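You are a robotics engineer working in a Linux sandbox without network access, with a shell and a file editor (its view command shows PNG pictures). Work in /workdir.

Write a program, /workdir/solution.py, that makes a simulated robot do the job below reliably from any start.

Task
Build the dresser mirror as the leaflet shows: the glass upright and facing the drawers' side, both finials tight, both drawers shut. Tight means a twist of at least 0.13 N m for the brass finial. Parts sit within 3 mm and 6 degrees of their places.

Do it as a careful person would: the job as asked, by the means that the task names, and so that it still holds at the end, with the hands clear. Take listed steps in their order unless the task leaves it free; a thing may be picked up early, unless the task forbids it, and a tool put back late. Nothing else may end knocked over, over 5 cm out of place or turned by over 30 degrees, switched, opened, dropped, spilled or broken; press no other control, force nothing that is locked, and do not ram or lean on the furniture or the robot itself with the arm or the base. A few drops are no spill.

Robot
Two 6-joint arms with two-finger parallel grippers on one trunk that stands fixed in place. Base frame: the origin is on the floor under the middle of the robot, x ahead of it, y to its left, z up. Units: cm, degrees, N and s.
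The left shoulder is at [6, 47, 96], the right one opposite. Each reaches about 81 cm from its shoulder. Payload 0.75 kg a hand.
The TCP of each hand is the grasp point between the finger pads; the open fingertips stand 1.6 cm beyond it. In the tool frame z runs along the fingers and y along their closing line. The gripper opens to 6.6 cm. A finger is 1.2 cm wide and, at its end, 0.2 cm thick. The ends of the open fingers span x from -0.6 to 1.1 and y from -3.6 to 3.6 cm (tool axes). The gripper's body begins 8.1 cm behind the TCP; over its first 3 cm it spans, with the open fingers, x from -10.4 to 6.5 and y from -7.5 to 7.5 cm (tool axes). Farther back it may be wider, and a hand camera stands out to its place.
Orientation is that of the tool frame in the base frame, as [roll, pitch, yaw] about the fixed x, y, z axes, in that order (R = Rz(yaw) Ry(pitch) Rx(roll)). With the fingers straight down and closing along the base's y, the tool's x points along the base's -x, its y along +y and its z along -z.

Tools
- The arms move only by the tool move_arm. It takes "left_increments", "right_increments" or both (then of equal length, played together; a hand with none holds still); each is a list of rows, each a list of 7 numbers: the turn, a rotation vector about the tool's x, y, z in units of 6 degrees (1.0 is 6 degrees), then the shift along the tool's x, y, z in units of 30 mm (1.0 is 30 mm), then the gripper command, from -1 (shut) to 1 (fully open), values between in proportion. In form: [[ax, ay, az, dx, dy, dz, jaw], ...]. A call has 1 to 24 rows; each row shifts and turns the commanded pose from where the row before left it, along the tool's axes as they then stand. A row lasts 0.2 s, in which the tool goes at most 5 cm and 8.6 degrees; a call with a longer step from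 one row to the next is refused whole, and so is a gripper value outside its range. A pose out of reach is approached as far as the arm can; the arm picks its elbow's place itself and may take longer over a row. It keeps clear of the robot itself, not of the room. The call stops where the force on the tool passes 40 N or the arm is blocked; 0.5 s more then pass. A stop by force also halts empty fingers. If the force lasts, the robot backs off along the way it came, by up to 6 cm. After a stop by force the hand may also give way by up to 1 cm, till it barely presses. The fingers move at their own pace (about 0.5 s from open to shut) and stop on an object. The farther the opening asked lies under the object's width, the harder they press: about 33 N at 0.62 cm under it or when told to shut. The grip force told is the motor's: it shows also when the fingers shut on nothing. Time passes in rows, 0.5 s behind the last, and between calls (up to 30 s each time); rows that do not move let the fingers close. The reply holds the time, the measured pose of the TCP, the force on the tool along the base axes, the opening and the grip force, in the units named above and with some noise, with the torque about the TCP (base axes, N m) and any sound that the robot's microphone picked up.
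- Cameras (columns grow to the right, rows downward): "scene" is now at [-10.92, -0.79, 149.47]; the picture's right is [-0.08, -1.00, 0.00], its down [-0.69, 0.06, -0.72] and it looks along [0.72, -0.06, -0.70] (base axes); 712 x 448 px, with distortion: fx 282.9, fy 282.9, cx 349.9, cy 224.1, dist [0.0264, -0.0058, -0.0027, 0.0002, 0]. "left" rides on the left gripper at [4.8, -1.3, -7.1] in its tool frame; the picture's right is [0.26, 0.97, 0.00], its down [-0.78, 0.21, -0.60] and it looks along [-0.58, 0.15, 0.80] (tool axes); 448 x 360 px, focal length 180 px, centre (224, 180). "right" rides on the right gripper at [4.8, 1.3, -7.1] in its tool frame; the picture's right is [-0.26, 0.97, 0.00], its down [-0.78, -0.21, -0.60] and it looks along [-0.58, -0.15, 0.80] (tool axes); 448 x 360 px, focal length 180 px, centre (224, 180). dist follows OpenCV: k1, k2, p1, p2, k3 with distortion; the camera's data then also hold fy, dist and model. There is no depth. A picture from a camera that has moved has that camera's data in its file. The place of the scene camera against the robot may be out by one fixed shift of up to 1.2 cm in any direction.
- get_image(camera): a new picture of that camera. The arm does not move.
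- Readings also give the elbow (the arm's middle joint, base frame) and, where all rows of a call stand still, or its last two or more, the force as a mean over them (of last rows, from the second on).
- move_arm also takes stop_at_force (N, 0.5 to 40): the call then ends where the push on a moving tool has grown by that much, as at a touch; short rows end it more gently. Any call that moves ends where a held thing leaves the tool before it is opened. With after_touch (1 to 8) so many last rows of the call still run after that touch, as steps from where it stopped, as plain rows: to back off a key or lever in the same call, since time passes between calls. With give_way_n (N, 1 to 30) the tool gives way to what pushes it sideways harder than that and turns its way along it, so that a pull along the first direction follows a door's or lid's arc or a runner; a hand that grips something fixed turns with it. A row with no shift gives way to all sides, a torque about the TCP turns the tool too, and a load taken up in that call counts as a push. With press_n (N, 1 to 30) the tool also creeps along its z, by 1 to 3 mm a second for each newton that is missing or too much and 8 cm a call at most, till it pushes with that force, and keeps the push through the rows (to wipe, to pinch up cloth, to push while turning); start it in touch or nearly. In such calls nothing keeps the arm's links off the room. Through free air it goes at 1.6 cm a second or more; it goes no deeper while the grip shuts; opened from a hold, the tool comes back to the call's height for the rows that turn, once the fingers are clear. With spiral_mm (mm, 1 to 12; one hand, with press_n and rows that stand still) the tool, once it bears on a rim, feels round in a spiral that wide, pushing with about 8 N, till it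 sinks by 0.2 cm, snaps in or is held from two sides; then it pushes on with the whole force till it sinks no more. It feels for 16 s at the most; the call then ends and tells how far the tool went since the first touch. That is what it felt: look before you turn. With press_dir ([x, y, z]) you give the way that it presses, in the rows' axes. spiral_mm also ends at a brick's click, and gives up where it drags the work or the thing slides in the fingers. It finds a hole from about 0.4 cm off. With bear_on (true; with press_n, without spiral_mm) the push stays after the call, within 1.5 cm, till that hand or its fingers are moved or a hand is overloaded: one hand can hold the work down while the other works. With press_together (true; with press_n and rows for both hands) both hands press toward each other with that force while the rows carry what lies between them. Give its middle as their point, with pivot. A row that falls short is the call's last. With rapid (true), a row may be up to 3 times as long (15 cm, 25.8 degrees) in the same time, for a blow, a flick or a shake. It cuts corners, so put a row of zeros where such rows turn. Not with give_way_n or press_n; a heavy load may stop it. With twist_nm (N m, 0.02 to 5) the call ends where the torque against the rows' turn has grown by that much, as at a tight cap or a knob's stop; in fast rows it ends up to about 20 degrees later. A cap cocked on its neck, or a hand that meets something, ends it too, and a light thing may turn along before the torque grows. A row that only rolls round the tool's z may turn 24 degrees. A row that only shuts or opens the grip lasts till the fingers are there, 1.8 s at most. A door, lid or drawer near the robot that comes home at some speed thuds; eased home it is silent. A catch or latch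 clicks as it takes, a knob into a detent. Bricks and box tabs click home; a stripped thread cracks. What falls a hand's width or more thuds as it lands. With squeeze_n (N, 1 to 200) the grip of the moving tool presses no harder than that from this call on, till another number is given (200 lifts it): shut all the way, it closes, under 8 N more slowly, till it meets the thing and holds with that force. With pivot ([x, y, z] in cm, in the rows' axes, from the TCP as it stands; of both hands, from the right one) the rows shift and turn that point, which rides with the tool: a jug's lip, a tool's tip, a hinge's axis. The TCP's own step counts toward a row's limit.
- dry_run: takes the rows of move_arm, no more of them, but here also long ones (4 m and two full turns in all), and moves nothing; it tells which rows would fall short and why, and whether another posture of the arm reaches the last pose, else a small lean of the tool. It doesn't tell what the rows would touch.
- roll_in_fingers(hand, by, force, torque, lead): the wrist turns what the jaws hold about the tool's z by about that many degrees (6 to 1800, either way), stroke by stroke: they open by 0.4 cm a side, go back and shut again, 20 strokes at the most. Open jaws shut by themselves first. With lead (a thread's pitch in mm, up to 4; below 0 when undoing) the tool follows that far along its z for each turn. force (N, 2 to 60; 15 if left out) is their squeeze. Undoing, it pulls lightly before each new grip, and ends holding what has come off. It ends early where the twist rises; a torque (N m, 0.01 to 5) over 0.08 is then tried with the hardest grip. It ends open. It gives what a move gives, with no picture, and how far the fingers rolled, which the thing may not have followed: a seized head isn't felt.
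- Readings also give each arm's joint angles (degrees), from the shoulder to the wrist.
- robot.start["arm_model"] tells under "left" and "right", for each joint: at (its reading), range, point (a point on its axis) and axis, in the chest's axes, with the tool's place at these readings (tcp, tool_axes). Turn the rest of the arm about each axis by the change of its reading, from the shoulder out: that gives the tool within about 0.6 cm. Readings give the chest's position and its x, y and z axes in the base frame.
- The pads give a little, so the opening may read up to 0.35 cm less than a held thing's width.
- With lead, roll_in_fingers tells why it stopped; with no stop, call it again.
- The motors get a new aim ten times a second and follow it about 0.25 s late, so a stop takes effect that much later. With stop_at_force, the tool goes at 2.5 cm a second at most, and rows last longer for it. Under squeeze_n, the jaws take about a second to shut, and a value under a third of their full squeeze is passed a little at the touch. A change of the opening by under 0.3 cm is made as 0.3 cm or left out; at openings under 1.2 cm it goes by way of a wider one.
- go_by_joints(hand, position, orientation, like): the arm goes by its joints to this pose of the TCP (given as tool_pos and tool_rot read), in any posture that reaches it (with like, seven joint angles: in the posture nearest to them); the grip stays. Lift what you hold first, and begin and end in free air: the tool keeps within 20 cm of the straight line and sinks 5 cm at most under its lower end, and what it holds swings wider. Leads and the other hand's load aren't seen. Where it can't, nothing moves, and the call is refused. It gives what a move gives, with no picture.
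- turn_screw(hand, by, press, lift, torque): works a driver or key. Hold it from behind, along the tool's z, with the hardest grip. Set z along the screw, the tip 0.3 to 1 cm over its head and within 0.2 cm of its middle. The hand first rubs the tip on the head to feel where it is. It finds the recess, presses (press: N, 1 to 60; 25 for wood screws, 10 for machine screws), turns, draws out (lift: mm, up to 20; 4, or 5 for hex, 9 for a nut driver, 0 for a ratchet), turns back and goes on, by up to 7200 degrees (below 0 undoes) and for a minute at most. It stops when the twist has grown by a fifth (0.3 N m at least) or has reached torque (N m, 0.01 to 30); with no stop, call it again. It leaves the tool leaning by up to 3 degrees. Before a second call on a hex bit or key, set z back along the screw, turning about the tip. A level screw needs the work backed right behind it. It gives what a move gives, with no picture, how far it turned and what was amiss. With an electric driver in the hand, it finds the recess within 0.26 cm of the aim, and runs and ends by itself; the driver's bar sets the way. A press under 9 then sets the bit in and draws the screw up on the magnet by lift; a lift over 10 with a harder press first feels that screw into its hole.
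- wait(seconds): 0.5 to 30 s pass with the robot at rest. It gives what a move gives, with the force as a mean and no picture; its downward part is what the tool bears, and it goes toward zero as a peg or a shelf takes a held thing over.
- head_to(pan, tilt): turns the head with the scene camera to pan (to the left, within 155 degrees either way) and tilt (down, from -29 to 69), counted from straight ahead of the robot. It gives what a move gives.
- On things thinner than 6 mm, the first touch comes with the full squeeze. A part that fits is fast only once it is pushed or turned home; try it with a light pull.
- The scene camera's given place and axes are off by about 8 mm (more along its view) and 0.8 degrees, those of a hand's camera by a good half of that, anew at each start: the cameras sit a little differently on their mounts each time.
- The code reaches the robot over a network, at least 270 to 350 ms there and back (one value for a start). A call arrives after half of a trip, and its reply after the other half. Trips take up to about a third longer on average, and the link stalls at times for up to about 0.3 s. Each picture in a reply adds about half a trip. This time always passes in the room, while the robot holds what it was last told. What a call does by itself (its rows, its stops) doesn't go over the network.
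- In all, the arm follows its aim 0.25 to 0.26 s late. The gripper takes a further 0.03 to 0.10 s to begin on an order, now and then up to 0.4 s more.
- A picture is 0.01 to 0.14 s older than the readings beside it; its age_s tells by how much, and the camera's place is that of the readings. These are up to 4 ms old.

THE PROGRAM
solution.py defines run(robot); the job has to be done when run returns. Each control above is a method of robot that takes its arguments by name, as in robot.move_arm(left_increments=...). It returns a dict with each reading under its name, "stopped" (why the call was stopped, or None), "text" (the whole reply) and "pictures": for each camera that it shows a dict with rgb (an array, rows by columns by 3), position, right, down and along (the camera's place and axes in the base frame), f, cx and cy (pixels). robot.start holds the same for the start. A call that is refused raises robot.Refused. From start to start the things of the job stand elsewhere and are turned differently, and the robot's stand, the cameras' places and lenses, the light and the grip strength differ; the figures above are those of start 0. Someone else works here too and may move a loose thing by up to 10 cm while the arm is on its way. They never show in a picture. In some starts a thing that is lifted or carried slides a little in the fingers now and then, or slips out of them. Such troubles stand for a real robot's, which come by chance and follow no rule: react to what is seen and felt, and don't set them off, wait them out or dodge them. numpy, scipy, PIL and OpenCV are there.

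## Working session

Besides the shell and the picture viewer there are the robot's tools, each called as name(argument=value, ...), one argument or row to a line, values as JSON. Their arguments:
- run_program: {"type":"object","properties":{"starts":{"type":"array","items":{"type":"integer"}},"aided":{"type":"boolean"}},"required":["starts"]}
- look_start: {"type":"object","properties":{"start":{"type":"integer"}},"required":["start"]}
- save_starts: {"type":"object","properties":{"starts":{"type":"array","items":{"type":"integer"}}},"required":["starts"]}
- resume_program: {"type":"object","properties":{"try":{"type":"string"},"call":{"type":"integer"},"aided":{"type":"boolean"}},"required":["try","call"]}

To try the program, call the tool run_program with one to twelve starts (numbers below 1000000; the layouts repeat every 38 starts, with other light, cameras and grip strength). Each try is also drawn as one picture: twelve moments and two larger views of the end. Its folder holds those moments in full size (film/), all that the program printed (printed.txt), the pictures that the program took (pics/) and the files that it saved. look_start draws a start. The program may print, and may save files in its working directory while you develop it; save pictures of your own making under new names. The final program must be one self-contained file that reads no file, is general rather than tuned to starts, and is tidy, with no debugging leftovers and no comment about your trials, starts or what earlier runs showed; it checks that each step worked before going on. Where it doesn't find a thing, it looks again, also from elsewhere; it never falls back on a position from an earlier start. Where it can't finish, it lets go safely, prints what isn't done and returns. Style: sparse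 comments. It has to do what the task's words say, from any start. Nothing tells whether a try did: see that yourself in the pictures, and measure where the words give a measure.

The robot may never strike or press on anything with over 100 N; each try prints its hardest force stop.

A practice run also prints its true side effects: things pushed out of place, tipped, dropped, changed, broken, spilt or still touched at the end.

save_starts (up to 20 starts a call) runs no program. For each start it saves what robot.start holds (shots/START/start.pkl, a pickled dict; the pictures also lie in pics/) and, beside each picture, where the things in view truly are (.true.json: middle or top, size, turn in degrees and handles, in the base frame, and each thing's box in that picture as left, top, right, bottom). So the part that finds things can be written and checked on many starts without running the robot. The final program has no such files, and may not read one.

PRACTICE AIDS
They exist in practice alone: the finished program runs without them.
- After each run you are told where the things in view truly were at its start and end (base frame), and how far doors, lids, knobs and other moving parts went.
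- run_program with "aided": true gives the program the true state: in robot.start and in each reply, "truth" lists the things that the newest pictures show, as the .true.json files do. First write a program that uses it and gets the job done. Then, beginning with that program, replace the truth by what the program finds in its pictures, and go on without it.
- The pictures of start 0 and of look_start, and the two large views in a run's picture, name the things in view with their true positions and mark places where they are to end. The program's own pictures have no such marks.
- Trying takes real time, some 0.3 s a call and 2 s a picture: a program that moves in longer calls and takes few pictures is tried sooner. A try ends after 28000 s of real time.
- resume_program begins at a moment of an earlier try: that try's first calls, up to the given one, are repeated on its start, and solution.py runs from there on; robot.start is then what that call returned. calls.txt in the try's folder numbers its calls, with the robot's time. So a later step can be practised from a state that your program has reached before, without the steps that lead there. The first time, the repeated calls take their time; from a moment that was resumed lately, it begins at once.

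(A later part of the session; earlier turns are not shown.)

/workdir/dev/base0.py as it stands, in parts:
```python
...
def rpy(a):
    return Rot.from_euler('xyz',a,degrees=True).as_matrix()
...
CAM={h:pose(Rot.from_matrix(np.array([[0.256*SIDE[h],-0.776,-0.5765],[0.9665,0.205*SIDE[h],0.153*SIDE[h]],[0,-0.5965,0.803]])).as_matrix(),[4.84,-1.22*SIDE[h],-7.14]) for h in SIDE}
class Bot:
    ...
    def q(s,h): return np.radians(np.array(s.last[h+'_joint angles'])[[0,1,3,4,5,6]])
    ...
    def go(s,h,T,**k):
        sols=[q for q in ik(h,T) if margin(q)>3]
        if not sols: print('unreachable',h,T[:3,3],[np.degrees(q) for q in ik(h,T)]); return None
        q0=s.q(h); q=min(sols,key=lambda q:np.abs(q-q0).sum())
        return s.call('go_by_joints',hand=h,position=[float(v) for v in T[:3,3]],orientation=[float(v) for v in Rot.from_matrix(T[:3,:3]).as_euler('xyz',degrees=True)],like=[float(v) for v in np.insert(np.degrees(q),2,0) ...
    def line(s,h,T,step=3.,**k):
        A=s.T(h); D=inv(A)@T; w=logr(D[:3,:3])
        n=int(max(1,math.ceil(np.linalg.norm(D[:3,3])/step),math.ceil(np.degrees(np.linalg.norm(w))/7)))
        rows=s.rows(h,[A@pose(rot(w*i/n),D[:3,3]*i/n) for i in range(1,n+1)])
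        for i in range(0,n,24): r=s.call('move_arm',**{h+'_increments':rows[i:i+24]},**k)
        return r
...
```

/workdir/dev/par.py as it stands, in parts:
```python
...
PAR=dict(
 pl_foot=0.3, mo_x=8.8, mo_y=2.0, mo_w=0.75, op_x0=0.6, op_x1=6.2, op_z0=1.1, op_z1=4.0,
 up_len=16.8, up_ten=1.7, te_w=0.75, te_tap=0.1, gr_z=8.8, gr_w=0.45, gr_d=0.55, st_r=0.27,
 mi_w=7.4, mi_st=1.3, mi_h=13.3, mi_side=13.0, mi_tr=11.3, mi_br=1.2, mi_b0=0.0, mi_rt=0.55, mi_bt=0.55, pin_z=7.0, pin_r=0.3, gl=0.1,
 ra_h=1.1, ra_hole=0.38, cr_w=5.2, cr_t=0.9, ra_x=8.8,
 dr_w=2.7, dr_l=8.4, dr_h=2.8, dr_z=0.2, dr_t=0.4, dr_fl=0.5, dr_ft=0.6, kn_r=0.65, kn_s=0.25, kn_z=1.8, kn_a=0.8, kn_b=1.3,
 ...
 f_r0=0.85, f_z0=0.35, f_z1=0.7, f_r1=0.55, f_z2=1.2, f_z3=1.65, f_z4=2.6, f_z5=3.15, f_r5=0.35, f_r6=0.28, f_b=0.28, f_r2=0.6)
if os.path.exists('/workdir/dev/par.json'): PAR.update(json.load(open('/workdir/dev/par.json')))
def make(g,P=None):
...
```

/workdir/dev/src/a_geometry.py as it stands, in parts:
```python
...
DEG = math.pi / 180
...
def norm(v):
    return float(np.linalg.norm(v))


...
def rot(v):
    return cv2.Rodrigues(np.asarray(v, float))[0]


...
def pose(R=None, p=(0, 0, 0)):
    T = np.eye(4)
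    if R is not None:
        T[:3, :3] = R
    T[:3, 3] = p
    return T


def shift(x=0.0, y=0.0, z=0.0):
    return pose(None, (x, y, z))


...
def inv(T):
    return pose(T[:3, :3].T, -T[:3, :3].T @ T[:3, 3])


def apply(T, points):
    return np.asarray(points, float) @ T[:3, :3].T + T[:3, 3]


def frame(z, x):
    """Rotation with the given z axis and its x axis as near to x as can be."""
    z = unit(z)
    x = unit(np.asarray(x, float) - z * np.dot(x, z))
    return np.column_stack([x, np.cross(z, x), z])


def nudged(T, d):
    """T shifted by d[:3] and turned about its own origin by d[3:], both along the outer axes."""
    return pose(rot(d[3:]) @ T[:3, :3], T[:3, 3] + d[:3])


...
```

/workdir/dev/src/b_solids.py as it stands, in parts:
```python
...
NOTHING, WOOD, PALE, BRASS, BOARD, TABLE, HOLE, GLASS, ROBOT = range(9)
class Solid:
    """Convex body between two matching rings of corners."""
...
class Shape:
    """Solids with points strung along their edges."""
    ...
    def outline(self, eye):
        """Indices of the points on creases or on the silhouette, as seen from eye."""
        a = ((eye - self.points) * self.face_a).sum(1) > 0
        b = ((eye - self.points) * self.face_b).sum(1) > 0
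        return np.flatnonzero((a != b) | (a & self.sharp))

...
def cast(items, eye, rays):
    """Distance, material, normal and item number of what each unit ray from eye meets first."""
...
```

View /tmp/m.png

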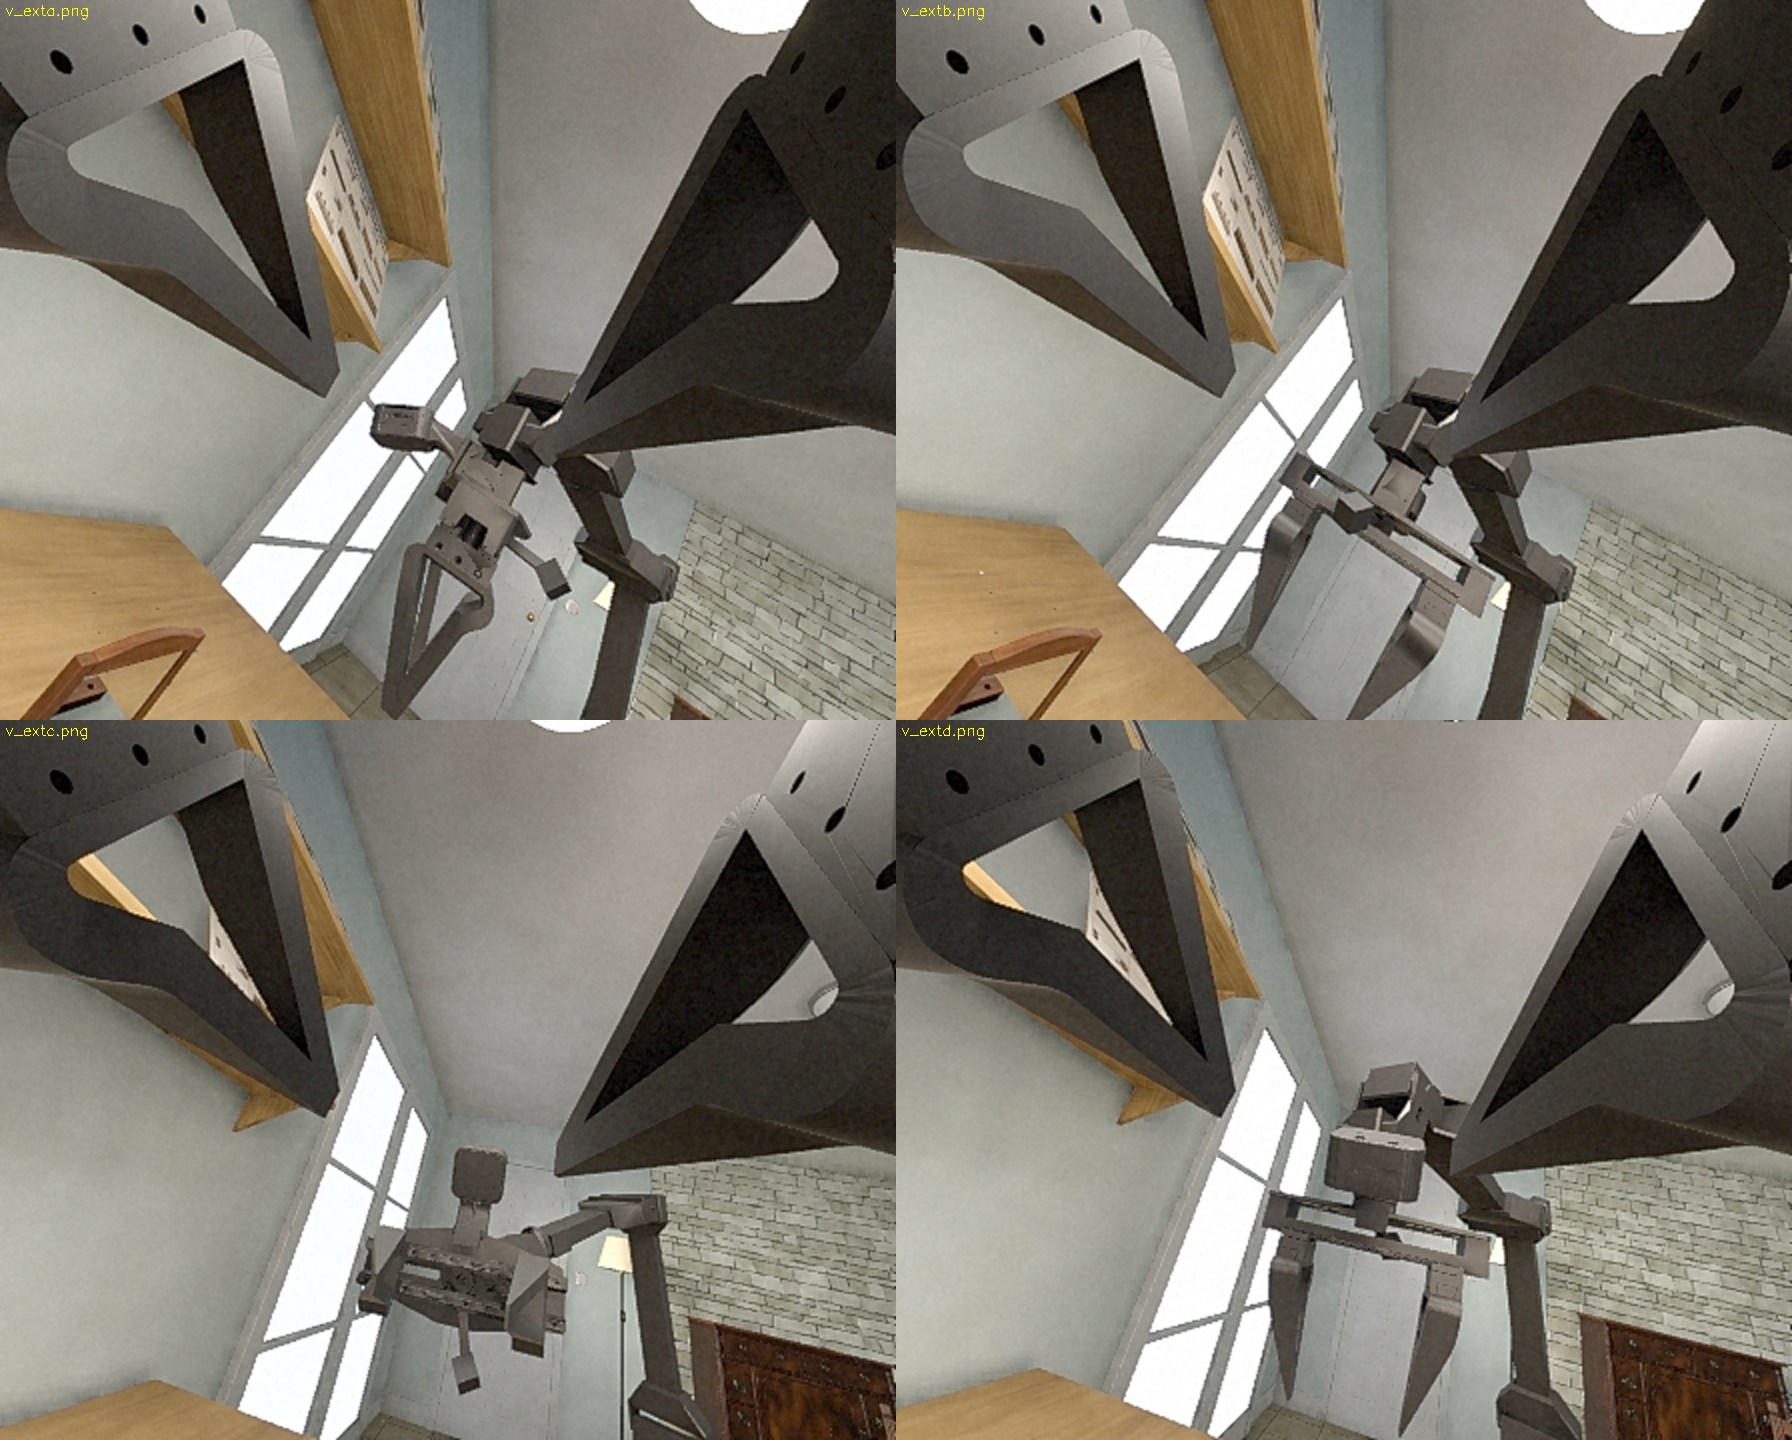

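```bash
cd /workdir/dev && cat > fitdev.py <<'E'
import sys,pickle,json,glob,re
g={}
exec(open('/workdir/dev/src/a_geometry.py').read()+open('/workdir/dev/src/b_solids.py').read(),g)
globals().update({k:v for k,v in g.items() if not k.startswith('__')})
import par
np.set_printoptions(precision=2,suppress=True,linewidth=200)
class Pic:
    def __init__(s,p):
        s.rgb=p['rgb']; s.f=p['f']; s.c=np.array([p['cx'],p['cy']],float)-0.5
        s.C=pose(Rotation.from_matrix(np.column_stack([p['right'],p['down'],p['along']])).as_matrix(),p['position'])
        s.h,s.w=s.rgb.shape[:2]
        L=np.log(s.rgb.astype(np.float32)+25)
        F=np.dstack([L.mean(2),1.2*(L[...,0]-L[...,1]),0.8*(L[...,1]-L[...,2])])
        s.F=cv2.GaussianBlur(F,(0,0),.6)
        s.I=cv2.GaussianBlur(s.rgb.astype(np.float32),(0,0),.6)
    def proj(s,C,P):
        Q=apply(inv(C),P); return Q[:,:2]/np.maximum(Q[:,2:],1e-3)*s.f+s.c,Q[:,2]
    def rays(s,C,uv):
        d=np.column_stack([(uv-s.c)/s.f,np.ones(len(uv))]); d/=np.linalg.norm(d,axis=1,keepdims=True); return d@C[:3,:3].T
def edges(pic,C,items,k,gapx=2.5):
    sh,T=items[k]; eye=C[:3,3]
    i=sh.outline(apply(inv(T),eye)); P=apply(T,sh.points[i]); uv,z=pic.proj(C,P)
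    t=pic.proj(C,P+.02*sh.tangents[i]@T[:3,:3].T)[0]-uv; t/=np.linalg.norm(t,axis=1,keepdims=True)+1e-9
    ok=(z>1)&(uv[:,0]>4)&(uv[:,1]>4)&(uv[:,0]<pic.w-5)&(uv[:,1]<pic.h-5)
    i,P,uv,t=i[ok],P[ok],uv[ok],t[ok]; n=np.column_stack([-t[:,1],t[:,0]])
    if not len(i): return None
    d,m,nn,o=[a.reshape(2,len(i),*a.shape[1:]) for a in cast(items,eye,pic.rays(C,np.vstack([uv-.4*n,uv+.4*n])))]
    r=np.linalg.norm(P-eye,axis=1); tol=.08+r*2.5/pic.f
    own=((o==k)&(np.abs(d-r)<tol)).any(0)&(d.min(0)>r-tol)
    real=(m[0]!=m[1])|((nn[0]*nn[1]).sum(1)<.75)|(np.abs(d[0]-d[1])>2*tol)
    ok=np.flatnonzero(own&real&(m!=ROBOT).all(0) if items[k][0].solids[0].material!=ROBOT else own&(m[0]!=m[1]))
    key=np.column_stack([np.floor(uv[ok]/gapx),np.round(np.arctan2(t[ok,1],t[ok,0])%np.pi/.8)%4,np.round(r[ok]/50)])
    ok=ok[np.unique(key,axis=0,return_index=True)[1]] if len(ok) else ok
    if not len(ok): return None
    return dict(i=i[ok],P=P[ok],uv=uv[ok],n=n[ok],m=m[:,ok].T,k=k,nn=nn[:,ok])
def profile(pic,e,R):
    s=np.arange(-R-1,R+1.01,.5); t=np.column_stack([e['n'][:,1],-e['n'][:,0]])
    F=0
    for a in (-1.2,0,1.2):
        p=(e['uv'][:,None]+s[None,:,None]*e['n'][:,None]+a*t[:,None]).astype(np.float32)
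        F=F+cv2.remap(pic.I,p[...,0],p[...,1],cv2.INTER_LINEAR,borderMode=cv2.BORDER_REPLICATE)/3
    G=np.linalg.norm(F[:,2:]-F[:,:-2],axis=2)
    G=G/(ndimage.uniform_filter1d(F.mean(2),9,axis=1)[:,1:-1]+30)
    return s[1:-1],G
def match(pic,e,sig):
    s,G=profile(pic,e,math.ceil(2.5*sig))
    a,b,c=G[:,:-2],G[:,1:-1],G[:,2:]; s=s[1:-1]
    W=((b>=a)&(b>c))*b**2/(b**2+.1**2)*np.exp(-.5*(s/sig)**2)
    j=W.argmax(1); r=np.arange(len(j))
    off=s[j]+.25*(a-c)[r,j]/np.minimum((a-2*b+c)[r,j],-1e-6)*(W[r,j]>0)
    return off,W[r,j]
def jac(pic,C,P,n,origin):
    Q=apply(inv(C),P)
    gq=pic.f/Q[:,2:]*np.column_stack([n,-(n*Q[:,:2]).sum(1)/Q[:,2]])@C[:3,:3].T
    return np.hstack([gq,np.cross(P-origin,gq)])
def draw(pic,C,items,ks,scale=2,flip=False):
    im=cv2.resize((255*(pic.rgb/255.)**.75).astype(np.uint8)[...,::-1],None,fx=scale,fy=scale,interpolation=cv2.INTER_CUBIC).copy()
    for k in ks:
        e=edges(pic,C,items,k)
        if e is None: continue
        for u in (e['uv']+.5)*scale-.5: cv2.circle(im,(int(round(u[0]*8)),int(round(u[1]*8))),6,(0,255,0),-1,cv2.LINE_AA,3)
    return im[::-1,::-1].copy() if flip else im
def Rzp(yaw,p): return pose(rot(Z*yaw*DEG),p)
def truth_items(tr):
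    out=[]; by=[t for t in tr if 'board' in t['name']]; byaw=by[0]['yaw'] if by else -90
    for t in tr:
        n=t['name'].split()[-1]; c=np.array(t['centre'],float); B=Rzp(t['yaw'],[c[0],c[1],74.9])
        if n in('plinth','rail','mirror','board'): out.append((n,B))
        if n=='drawer': out.append((n,B@shift(0,-5.35+10.7-par.PAR['dr_l'],0)))
        if n=='upright':
            a=rot(Z*byaw*DEG)@[-1,0,0]; out.append((n,pose(frame(a,Z),c)@shift(z=-10.45+par.PAR['up_ten'])))
        if n=='finial': out.append((n,pose(None,c)))
    return out
def tile(ims,cols,out='/tmp/m.png'):
    H=max(i.shape[0] for i in ims); W=max(i.shape[1] for i in ims)
    ims=[cv2.copyMakeBorder(i,0,H-i.shape[0],0,W-i.shape[1],0) for i in ims]
    while len(ims)%cols: ims.append(np.zeros_like(ims[0]))
    cv2.imwrite(out,np.vstack([np.hstack(ims[i:i+cols]) for i in range(0,len(ims),cols)]))
E
cat > /tmp/f1.py <<'E'
import sys; sys.path.insert(0,'/workdir/dev')
from fitdev import *
log=pickle.load(open('/workdir/runs/005_start23/log.pkl','rb'))
ims=[]
for tag,c,rd,p in log:
    if tag in ('jawleft1','jawleft0','jawleft-1','jawright1'):
        im=cv2.resize((255*(p['rgb']/255.)**.5).astype(np.uint8)[110:,:,::-1],None,fx=2,fy=2,interpolation=cv2.INTER_CUBIC)
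        for x in range(0,448,50): cv2.line(im,(2*x,0),(2*x,8),(0,0,255)); cv2.putText(im,str(x),(2*x,20),0,.4,(0,0,255))
        for y in range(150,360,50): cv2.line(im,(0,2*(y-110)),(8,2*(y-110)),(0,0,255)); cv2.putText(im,str(y),(10,2*(y-110)),0,.4,(0,0,255))
        ims.append(im); print(tag,rd[c+'_grip_width'])
tile(ims,2)
E
python3 /tmp/f1.py
```

```text
jawleft1 6.6
jawleft0 3.3
jawleft-1 0.0
jawright1 6.6
```

View /tmp/m.png

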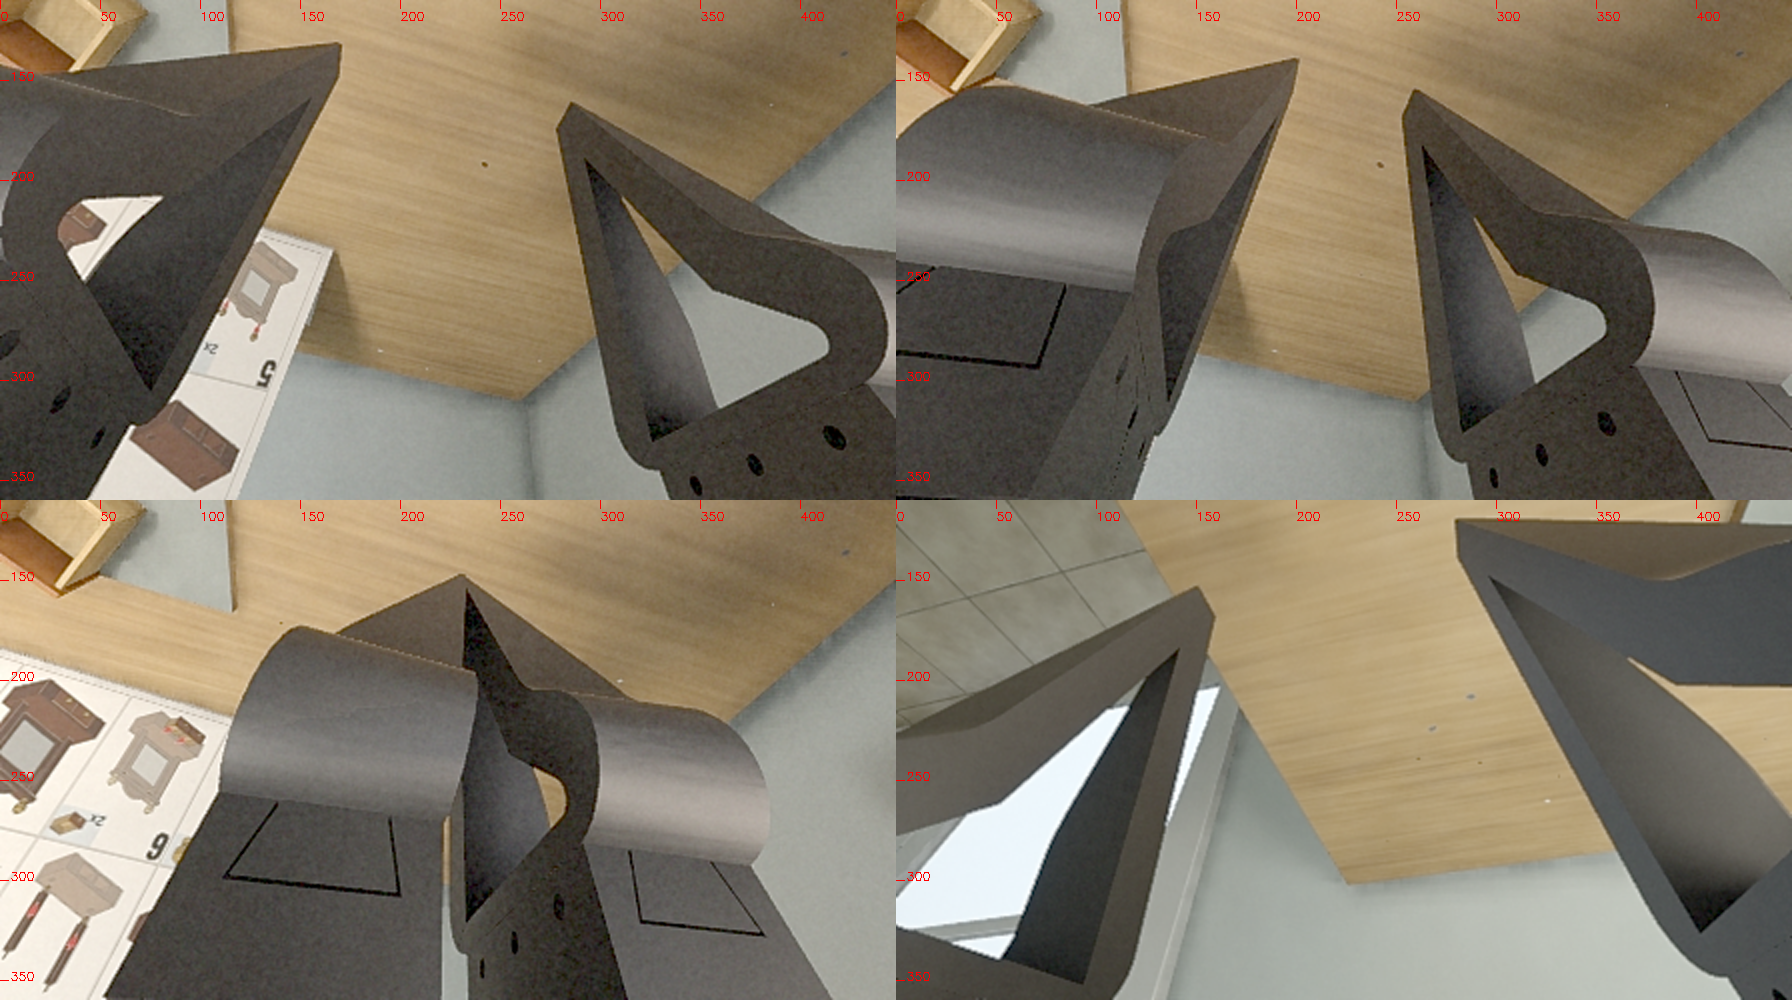

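```bash
cd /workdir/dev && cat > /tmp/f2.py <<'E'
import sys; sys.path.insert(0,'/workdir/dev')
from fitdev import *
from scipy.optimize import least_squares
import base0
obs=[(1,6.6,dict(tn=(285.5,161),tf=(278,174.5),ap=(293,189),ifb=(326,330.5),kn=(356.5,255),h1=(417,328.5),h2=(377.5,342.5),h3=(348,352.5),bn=(432,303),ok=(359,225),fb=(330,345))),
(1,3.3,dict(tn=(259.5,154.5),tf=(253,168),ap=(263,183),ifb=(283.5,326.5),kn=(311,246.5),h1=(355,321.5),h2=(322.5,337.5),h3=(298.5,349),bn=(368,293),ok=(319.5,215.5),fb=(285,341),bo=(443,302.5))),
(1,0,dict(tn=(231.5,147),ifb=(233.5,320),kn=(254,236),h1=(279.5,313),h2=(257,331),h3=(241,344),bn=(291.5,281.5),ok=(264,204),fb=(234,337.5),bo=(376,293))),
(-1,6.6,dict(tn=(170.5,131.5),tf=(169.5,148),ap=(155,158.5),ifb=(76,306),kn=(81.5,208.5),h2=(30,310.5),h3=(49,328.5),fb=(65,322))),
(-1,3.3,dict(tn=(200.5,139),bn=(119.5,256))),(-1,0,dict(bn=(223.5,269),bo=(110,256.5)))]
names=sorted({k for o in obs for k in o[2]})
def res(x):
    C=nudged(base0.CAM['left'],x[:6]); P=dict(zip(names,x[6:].reshape(-1,3))); r=[]
    for s,w,o in obs:
        for k,u in o.items():
            p=P[k]*[1,s,1]+[0,s*w/2,0]; q=apply(inv(C),p); r+=list(q[:2]/q[2]*179.5+[224,180]-u)
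    r+=[100*x[4],100*(P['tn'][2]+P['tf'][2]-3.2),100*(P['tn'][0]+P['tf'][0])]
    return r
x=np.r_[np.zeros(6),np.tile([0,0,-1.],len(names))]
o=least_squares(res,x); print(np.sqrt(np.mean(o.fun**2)),o.x[:3],o.x[3:6]/DEG)
for n,p in zip(names,o.x[6:].reshape(-1,3)): print(n,p)
# outside views: back-project onto the tool's planes
log=pickle.load(open('/workdir/runs/006_start23/log.pkl','rb'))
for (tag,c,rd,p),ax,pts in zip(log,[1,0],[dict(tip=(388,713),blk1=(372,405),blk2=(371,438),blk3=(428,452),blk4=(432,408),cam1=(556,598),cam2=(570,588),cam3=(554,558),cam4=(537,570),wr=(515,450),b1=(437,495),b2=(520,487)),dict(tipL=(1250-896,650),tipR=(1349-896,718),r1=(1298-896,455),r2=(1492-896,577),r3=(1479-896,615),r4=(1280-896,482),f1=(1275-896,513),f2=(1440-896,650),m1=(1385-896,490),m2=(1425-896,505))]):
    pic=Pic(p); T=pose(base0.rpy(rd['right_tool_rot']),rd['right_tool_pos']); C=inv(T)@pic.C
    for k,u in pts.items():
        d=pic.rays(C,np.array([[448-u[0]/2,360-u[1]/2]]))[0]; print(tag,k,C[:3,3]-d*C[ax,3]/d[ax],end='; ')
    print()
E
python3 /tmp/f2.py
```

```text
1.0586299910901145 [-0.24 -0.19 -0.15] [ 0.44 -0.   -0.12]
ap [-0.13  0.14 -0.21]
bn [ 1.58  0.66 -5.74]
bo [ 1.63  2.45 -5.77]
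fb [-2.09  0.67 -5.76]
h1 [ 0.88  0.7  -6.03]
h2 [-0.25  0.66 -6.05]
h3 [-1.39  0.64 -6.05]
ifb [-1.92  0.6  -5.42]
kn [ 0.65  0.61 -4.18]
ok [ 1.3   0.71 -3.47]
tf [-0.43 -0.09  1.49]
tn [0.43 0.02 1.71]
exta tip [1.2  0.   5.07]; exta blk1 [-10.65   0.    -9.55]; exta blk2 [-9.14  0.   -7.34]; exta blk3 [-4.67  0.   -8.63]; exta blk4 [ -6.2    0.   -11.67]; exta cam1 [ 6.96  0.   -5.06]; exta cam2 [ 7.46  0.   -5.98]; exta cam3 [ 5.98  0.   -6.98]; exta cam4 [ 5.36  0.   -5.82]; exta wr [  0.83   0.   -11.88]; exta b1 [-2.5   0.   -6.41]; exta b2 [ 2.26  0.   -9.77]; 
extb tipL [0.   2.29 3.85]; extb tipR [ 0.   -4.46  3.21]; extb r1 [ 0.    6.24 -7.48]; extb r2 [ 0.   -8.59 -7.32]; extb r3 [ 0.   -8.66 -5.07]; extb r4 [ 0.    6.33 -5.21]; extb f1 [ 0.    5.45 -3.32]; extb f2 [ 0.   -7.43 -2.31]; extb m1 [ 0.   -0.52 -8.52]; extb m2 [ 0.   -3.31 -9.02]; 
```

```bash
cd /workdir/dev && cat >> par.py <<'E'
FP=dict(tx0=-.45,tx1=.45,ty=0.0,tz0=1.55,tz1=1.65,tt=.12,x0=-1.65,x1=1.3,y0=.47,y1=2.3)
if os.path.exists('/workdir/dev/fpar.json'): FP.update(json.load(open('/workdir/dev/fpar.json')))
def finger(g,s,P=None):
    P=type('P',(),P or FP); Solid,box,lathe,shift,turn,Shape=[g[k] for k in 'Solid box lathe shift turn Shape'.split()]
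    a=[(P.tx0,s*P.ty,P.tz0),(P.tx1,s*P.ty,P.tz1),(P.tx1,s*(P.ty+P.tt),P.tz1),(P.tx0,s*(P.ty+P.tt),P.tz0)]
    b=[(P.x0,s*P.y0,-3.5),(P.x1,s*P.y0,-3.5),(P.x1,s*P.y1,-3.5),(P.x0,s*P.y1,-3.5)]
    return Shape([Solid(a,b,g['ROBOT'])])
def knuckle(g,s):
    out=[(-1.8,-3.4),(1.35,-3.4),(2.05,-4.4),(2.2,-5.2),(1.8,-9.0),(-2.3,-9.0),(-2.3,-5.4)]
    return g['Shape']([g['Solid'](*[[(x,s*y,z) for x,z in out] for y in (.45,2.6)],g['ROBOT'])])
E
cat > /tmp/f3.py <<'E'
import sys; sys.path.insert(0,'/workdir/dev')
from fitdev import *
import base0
views=[]
for s in range(0,38):
    d=pickle.load(open(f'/workdir/shots/{s}/start.pkl','rb'))
    for h in ('left','right'): views.append([Pic(d['pictures'][h]),h,d[h+'_grip_width'],len(views)])
log=pickle.load(open('/workdir/runs/005_start23/log.pkl','rb'))
for tag,c,rd,p in log:
    if tag.startswith('jaw') or tag in('up0','up1','pl2','rail0','dr0','fin10'): views.append([Pic(p),c,rd[c+'_grip_width'],46+(c=='right')])
D=np.zeros((76,6)); P=dict(par.FP); keys=[k for k in P if k not in('tz1',)]
KN={s:par.knuckle(g,s) for s in (1,-1)}
for it,sig in enumerate([8,6,4,3,2,1.5,1,1]):
    F={s:par.finger(g,s,P) for s in (1,-1)}
    dF={s:[(par.finger(g,s,{**P,k:P[k]+1e-5}).points-F[s].points)/1e-5 for k in keys] for s in (1,-1)}
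    n=76*6+len(keys); H=np.zeros((n,n)); b=np.zeros(n); rs=[]
    for pic,h,w,v in views:
        C=nudged(base0.CAM[h],D[v]); items=[(F[s],shift(y=s*w/2)) for s in (1,-1)]+[(KN[s],shift(y=s*w/2)) for s in (1,-1)]
        for k,s in enumerate((1,-1)):
            e=edges(pic,C,items,k)
            if e is None: continue
            off,W=match(pic,e,sig); W=W/(1+(off/sig*1.5)**2)*.3
            J=jac(pic,C,e['P'],e['n'],C[:3,3])
            A=np.hstack([-J,np.column_stack([(J[:,:3]*d[e['i']]).sum(1) for d in dF[s]])]); ix=np.r_[6*v:6*v+6,76*6:n]
            H[np.ix_(ix,ix)]+=A.T@(A*W[:,None]); b[ix]+=A.T@(W*off); rs+=list(off[W>.1])
    pr=np.r_[np.tile([1/.3**2]*3+[1/(.3*DEG)**2]*3,76),np.full(len(keys),(1/.2**2 if it>1 else 1e6))]
    x=np.linalg.solve(H+np.diag(pr),b-pr*np.r_[D.ravel(),np.zeros(len(keys))])
    D+=x[:76*6].reshape(76,6)
    for k,dx in zip(keys,x[76*6:]): P[k]+=dx
    print(sig,len(rs),np.median(np.abs(rs)),{k:round(float(v),2) for k,v in P.items()})
for o in (0,1): print(D[o::2].mean(0)/[1,1,1,DEG,DEG,DEG],D[o::2].std(0)/[1,1,1,DEG,DEG,DEG],np.abs(D[o::2]).max(0)/[1,1,1,DEG,DEG,DEG])
json.dump(P,open('/workdir/dev/fpar.json','w')); np.save('/workdir/dev/mounts.npy',D)
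ims=[]
for pic,h,w,v in [views[i] for i in (0,7,20,78,80,83)]:
    items=[(F[s],shift(y=s*w/2)) for s in (1,-1)]+[(KN[s],shift(y=s*w/2)) for s in (1,-1)]
    ims.append(draw(pic,nudged(base0.CAM[h],D[v]),items,range(4),1.3))
tile(ims,3)
E
time python3 /tmp/f3.py
```

```text
8 6504 2.3544144928455353 {'tx0': -0.45, 'tx1': 0.45, 'ty': 0.0, 'tz0': 1.55, 'tz1': 1.65, 'tt': 0.12, 'x0': -1.65, 'x1': 1.3, 'y0': 0.47, 'y1': 2.3}
6 7095 1.4020988643169403 {'tx0': -0.45, 'tx1': 0.45, 'ty': 0.01, 'tz0': 1.55, 'tz1': 1.65, 'tt': 0.12, 'x0': -1.65, 'x1': 1.3, 'y0': 0.46, 'y1': 2.3}
4 6645 1.025619026273489 {'tx0': -0.18, 'tx1': 0.55, 'ty': -0.02, 'tz0': 1.42, 'tz1': 1.65, 'tt': 0.15, 'x0': -1.77, 'x1': 1.36, 'y0': 0.48, 'y1': 2.39}
3 6128 0.6380062326788902 {'tx0': -0.09, 'tx1': 0.57, 'ty': -0.03, 'tz0': 1.4, 'tz1': 1.65, 'tt': 0.1, 'x0': -1.85, 'x1': 1.34, 'y0': 0.48, 'y1': 2.56}
2 5488 0.37019575387239456 {'tx0': -0.05, 'tx1': 0.58, 'ty': -0.04, 'tz0': 1.45, 'tz1': 1.65, 'tt': 0.04, 'x0': -1.85, 'x1': 1.34, 'y0': 0.47, 'y1': 2.66}
1.5 5358 0.2519749328494072 {'tx0': -0.04, 'tx1': 0.58, 'ty': -0.04, 'tz0': 1.48, 'tz1': 1.65, 'tt': 0.01, 'x0': -1.83, 'x1': 1.38, 'y0': 0.45, 'y1': 2.64}
1 5083 0.17273171246051788 {'tx0': -0.02, 'tx1': 0.59, 'ty': -0.05, 'tz0': 1.46, 'tz1': 1.65, 'tt': -0.02, 'x0': -1.8, 'x1': 1.39, 'y0': 0.44, 'y1': 2.63}
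1 4908 0.15178470313549042 {'tx0': 0.03, 'tx1': 0.6, 'ty': -0.09, 'tz0': 1.36, 'tz1': 1.65, 'tt': -0.06, 'x0': -1.74, 'x1': 1.41, 'y0': 0.4, 'y1': 2.59}
[-0.    0.04  0.04  0.    0.01 -0.02] [0.16 0.13 0.25 0.09 0.03 0.22] [0.31 0.33 0.61 0.46 0.08 1.27]
[-0.    0.02 -0.02 -0.   -0.01 -0.01] [0.22 0.17 0.47 0.08 0.04 0.1 ] [0.45 0.37 1.06 0.28 0.1  0.32]
real	0m2.596s
user	0m2.395s
sys	0m0.364s
```

View /tmp/m.png

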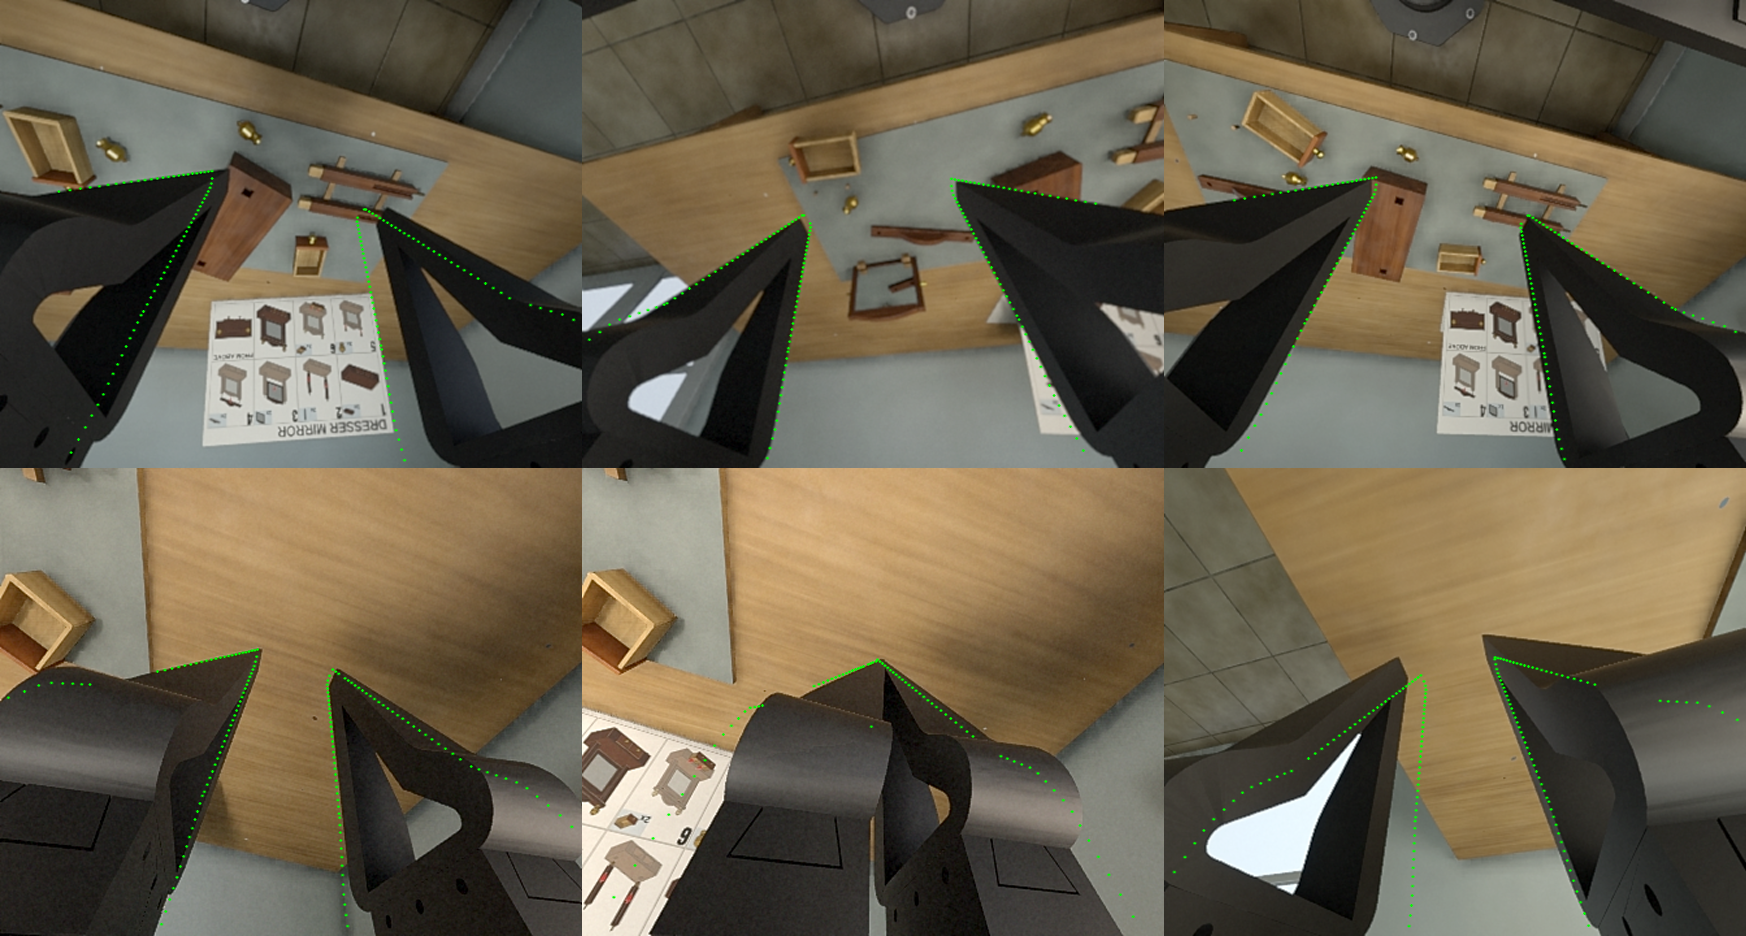

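```bash
cd /workdir/dev && cat >> fitdev.py <<'E'
import base0
def omaps(pic):
    if not hasattr(pic,'om'):
        gx,gy=[cv2.Sobel(pic.I,cv2.CV_32F,*d,scale=1/8) for d in ((1,0),(0,1))]
        den=cv2.blur(pic.I.mean(2),(5,5))+30
        xx,xy,yy=[cv2.GaussianBlur((a*b).sum(2),(0,0),.8)/den**2 for a,b in((gx,gx),(gx,gy),(gy,gy))]
        out=[]
        for a in np.arange(12)*np.pi/12:
            c,s=np.cos(a),np.sin(a); v=np.maximum(c*c*xx+2*c*s*xy+s*s*yy-4*(s*s*xx-2*c*s*xy+c*c*yy),0)
            out.append(cv2.GaussianBlur((v/(v+.08**2)).astype(np.float32),(0,0),1.))
        pic.om=np.array(out)
    return pic.om
rng=np.random.default_rng(0)
def search(pic,C,es,sd,extra=None):
    P=np.vstack([e['P'] for e in es]); n=np.vstack([e['n'] for e in es]); uv=np.vstack([e['uv'] for e in es])
    i=rng.permutation(len(P))[:250]; P,n,uv=P[i],n[i],uv[i]
    Ju,Jv=[-jac(pic,C,P,np.tile(a,(len(P),1)),C[:3,3]) for a in np.eye(2)]
    o=np.round(np.arctan2(n[:,1],n[:,0])/np.pi*12).astype(int)%12; M=omaps(pic)
    def sc(x):
        u=np.clip(uv[:,0]+(x*sd)@Ju.T+.5,0,pic.w-1).astype(int); v=np.clip(uv[:,1]+(x*sd)@Jv.T+.5,0,pic.h-1).astype(int)
        return M[o,v,u].mean(1)-.002*(x**2).sum(1)
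    x=rng.normal(size=(6000,6))
    for s in (.4,.25,.15,.08,.04):
        x=x[np.argsort(-sc(x))[:40]]; x=np.vstack([x,np.repeat(x,40,0)+rng.normal(size=(1600,6))*s])
    v=sc(x); return x[v.argmax()]*sd,v.max()
def hand_items(h,w,C,mount,P=None):
    T=C@inv(mount)
    return [(par.finger(g,s,P),T@shift(y=s*w/2)) for s in (1,-1)]+[(par.knuckle(g,s),T@shift(y=s*w/2)) for s in (1,-1)]
E
rm fpar.json; python3 - <<'E'
s=open('/tmp/f3.py').read()
s=s.replace("for it,sig in enumerate([8,6,4,3,2,1.5,1,1]):","""for pic,h,w,v in views[:76]:
    for rep in range(2):
        C=nudged(base0.CAM[h],D[v]); items=hand_items(h,w,np.eye(4),np.eye(4))
        d,sc=search(pic,C,[edges(pic,C,items,k) for k in (0,1)],np.array([.3]*3+[.3*DEG]*3)*(1,.3)[rep]); D[v]+=d
    del pic.om
    if sc<.55: print(v,sc,D[v])
for it,sig in enumerate([2,2,1.5,1.5,1,1,1,1]):""").replace("if it>1 else","if it>0 else").replace("('tz1',)","('tz1','tt')")
open('/tmp/f3.py','w').write(s)
E
time python3 /tmp/f3.py
```

```text
2 5946 0.6502910330891609 {'tx0': -0.45, 'tx1': 0.45, 'ty': -0.0, 'tz0': 1.55, 'tz1': 1.65, 'tt': 0.12, 'x0': -1.65, 'x1': 1.3, 'y0': 0.47, 'y1': 2.3}
2 6050 0.6339520812034607 {'tx0': 0.07, 'tx1': 0.76, 'ty': -0.13, 'tz0': 1.74, 'tz1': 1.65, 'tt': 0.12, 'x0': -1.59, 'x1': 1.74, 'y0': 0.36, 'y1': 2.31}
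1.5 8655 0.3583723455667496 {'tx0': 0.14, 'tx1': 0.8, 'ty': -0.12, 'tz0': 1.81, 'tz1': 1.65, 'tt': 0.12, 'x0': -1.73, 'x1': 1.84, 'y0': 0.4, 'y1': 2.25}
1.5 9604 0.1631389781832695 {'tx0': 0.15, 'tx1': 0.81, 'ty': -0.11, 'tz0': 1.9, 'tz1': 1.65, 'tt': 0.12, 'x0': -1.81, 'x1': 1.85, 'y0': 0.42, 'y1': 2.3}
1 9255 0.12357131391763687 {'tx0': 0.15, 'tx1': 0.81, 'ty': -0.11, 'tz0': 1.92, 'tz1': 1.65, 'tt': 0.12, 'x0': -1.82, 'x1': 1.84, 'y0': 0.43, 'y1': 2.32}
1 9161 0.11885718256235123 {'tx0': 0.15, 'tx1': 0.81, 'ty': -0.11, 'tz0': 1.93, 'tz1': 1.65, 'tt': 0.12, 'x0': -1.82, 'x1': 1.83, 'y0': 0.43, 'y1': 2.34}
1 9121 0.11773838102817535 {'tx0': 0.15, 'tx1': 0.81, 'ty': -0.11, 'tz0': 1.93, 'tz1': 1.65, 'tt': 0.12, 'x0': -1.82, 'x1': 1.83, 'y0': 0.43, 'y1': 2.33}
1 9075 0.11700942367315292 {'tx0': 0.15, 'tx1': 0.81, 'ty': -0.11, 'tz0': 1.94, 'tz1': 1.65, 'tt': 0.12, 'x0': -1.82, 'x1': 1.83, 'y0': 0.43, 'y1': 2.34}
[-0.01 -0.04 -0.09  0.01  0.   -0.02] [0.28 0.3  0.28 0.09 0.07 0.17] [0.56 0.78 0.59 0.28 0.18 0.38]
[ 0.01  0.07  0.02 -0.02 -0.    0.02] [0.37 0.26 0.42 0.1  0.09 0.14] [0.78 0.66 0.96 0.25 0.2  0.37]
real	0m7.025s
user	0m11.107s
sys	0m0.652s
```

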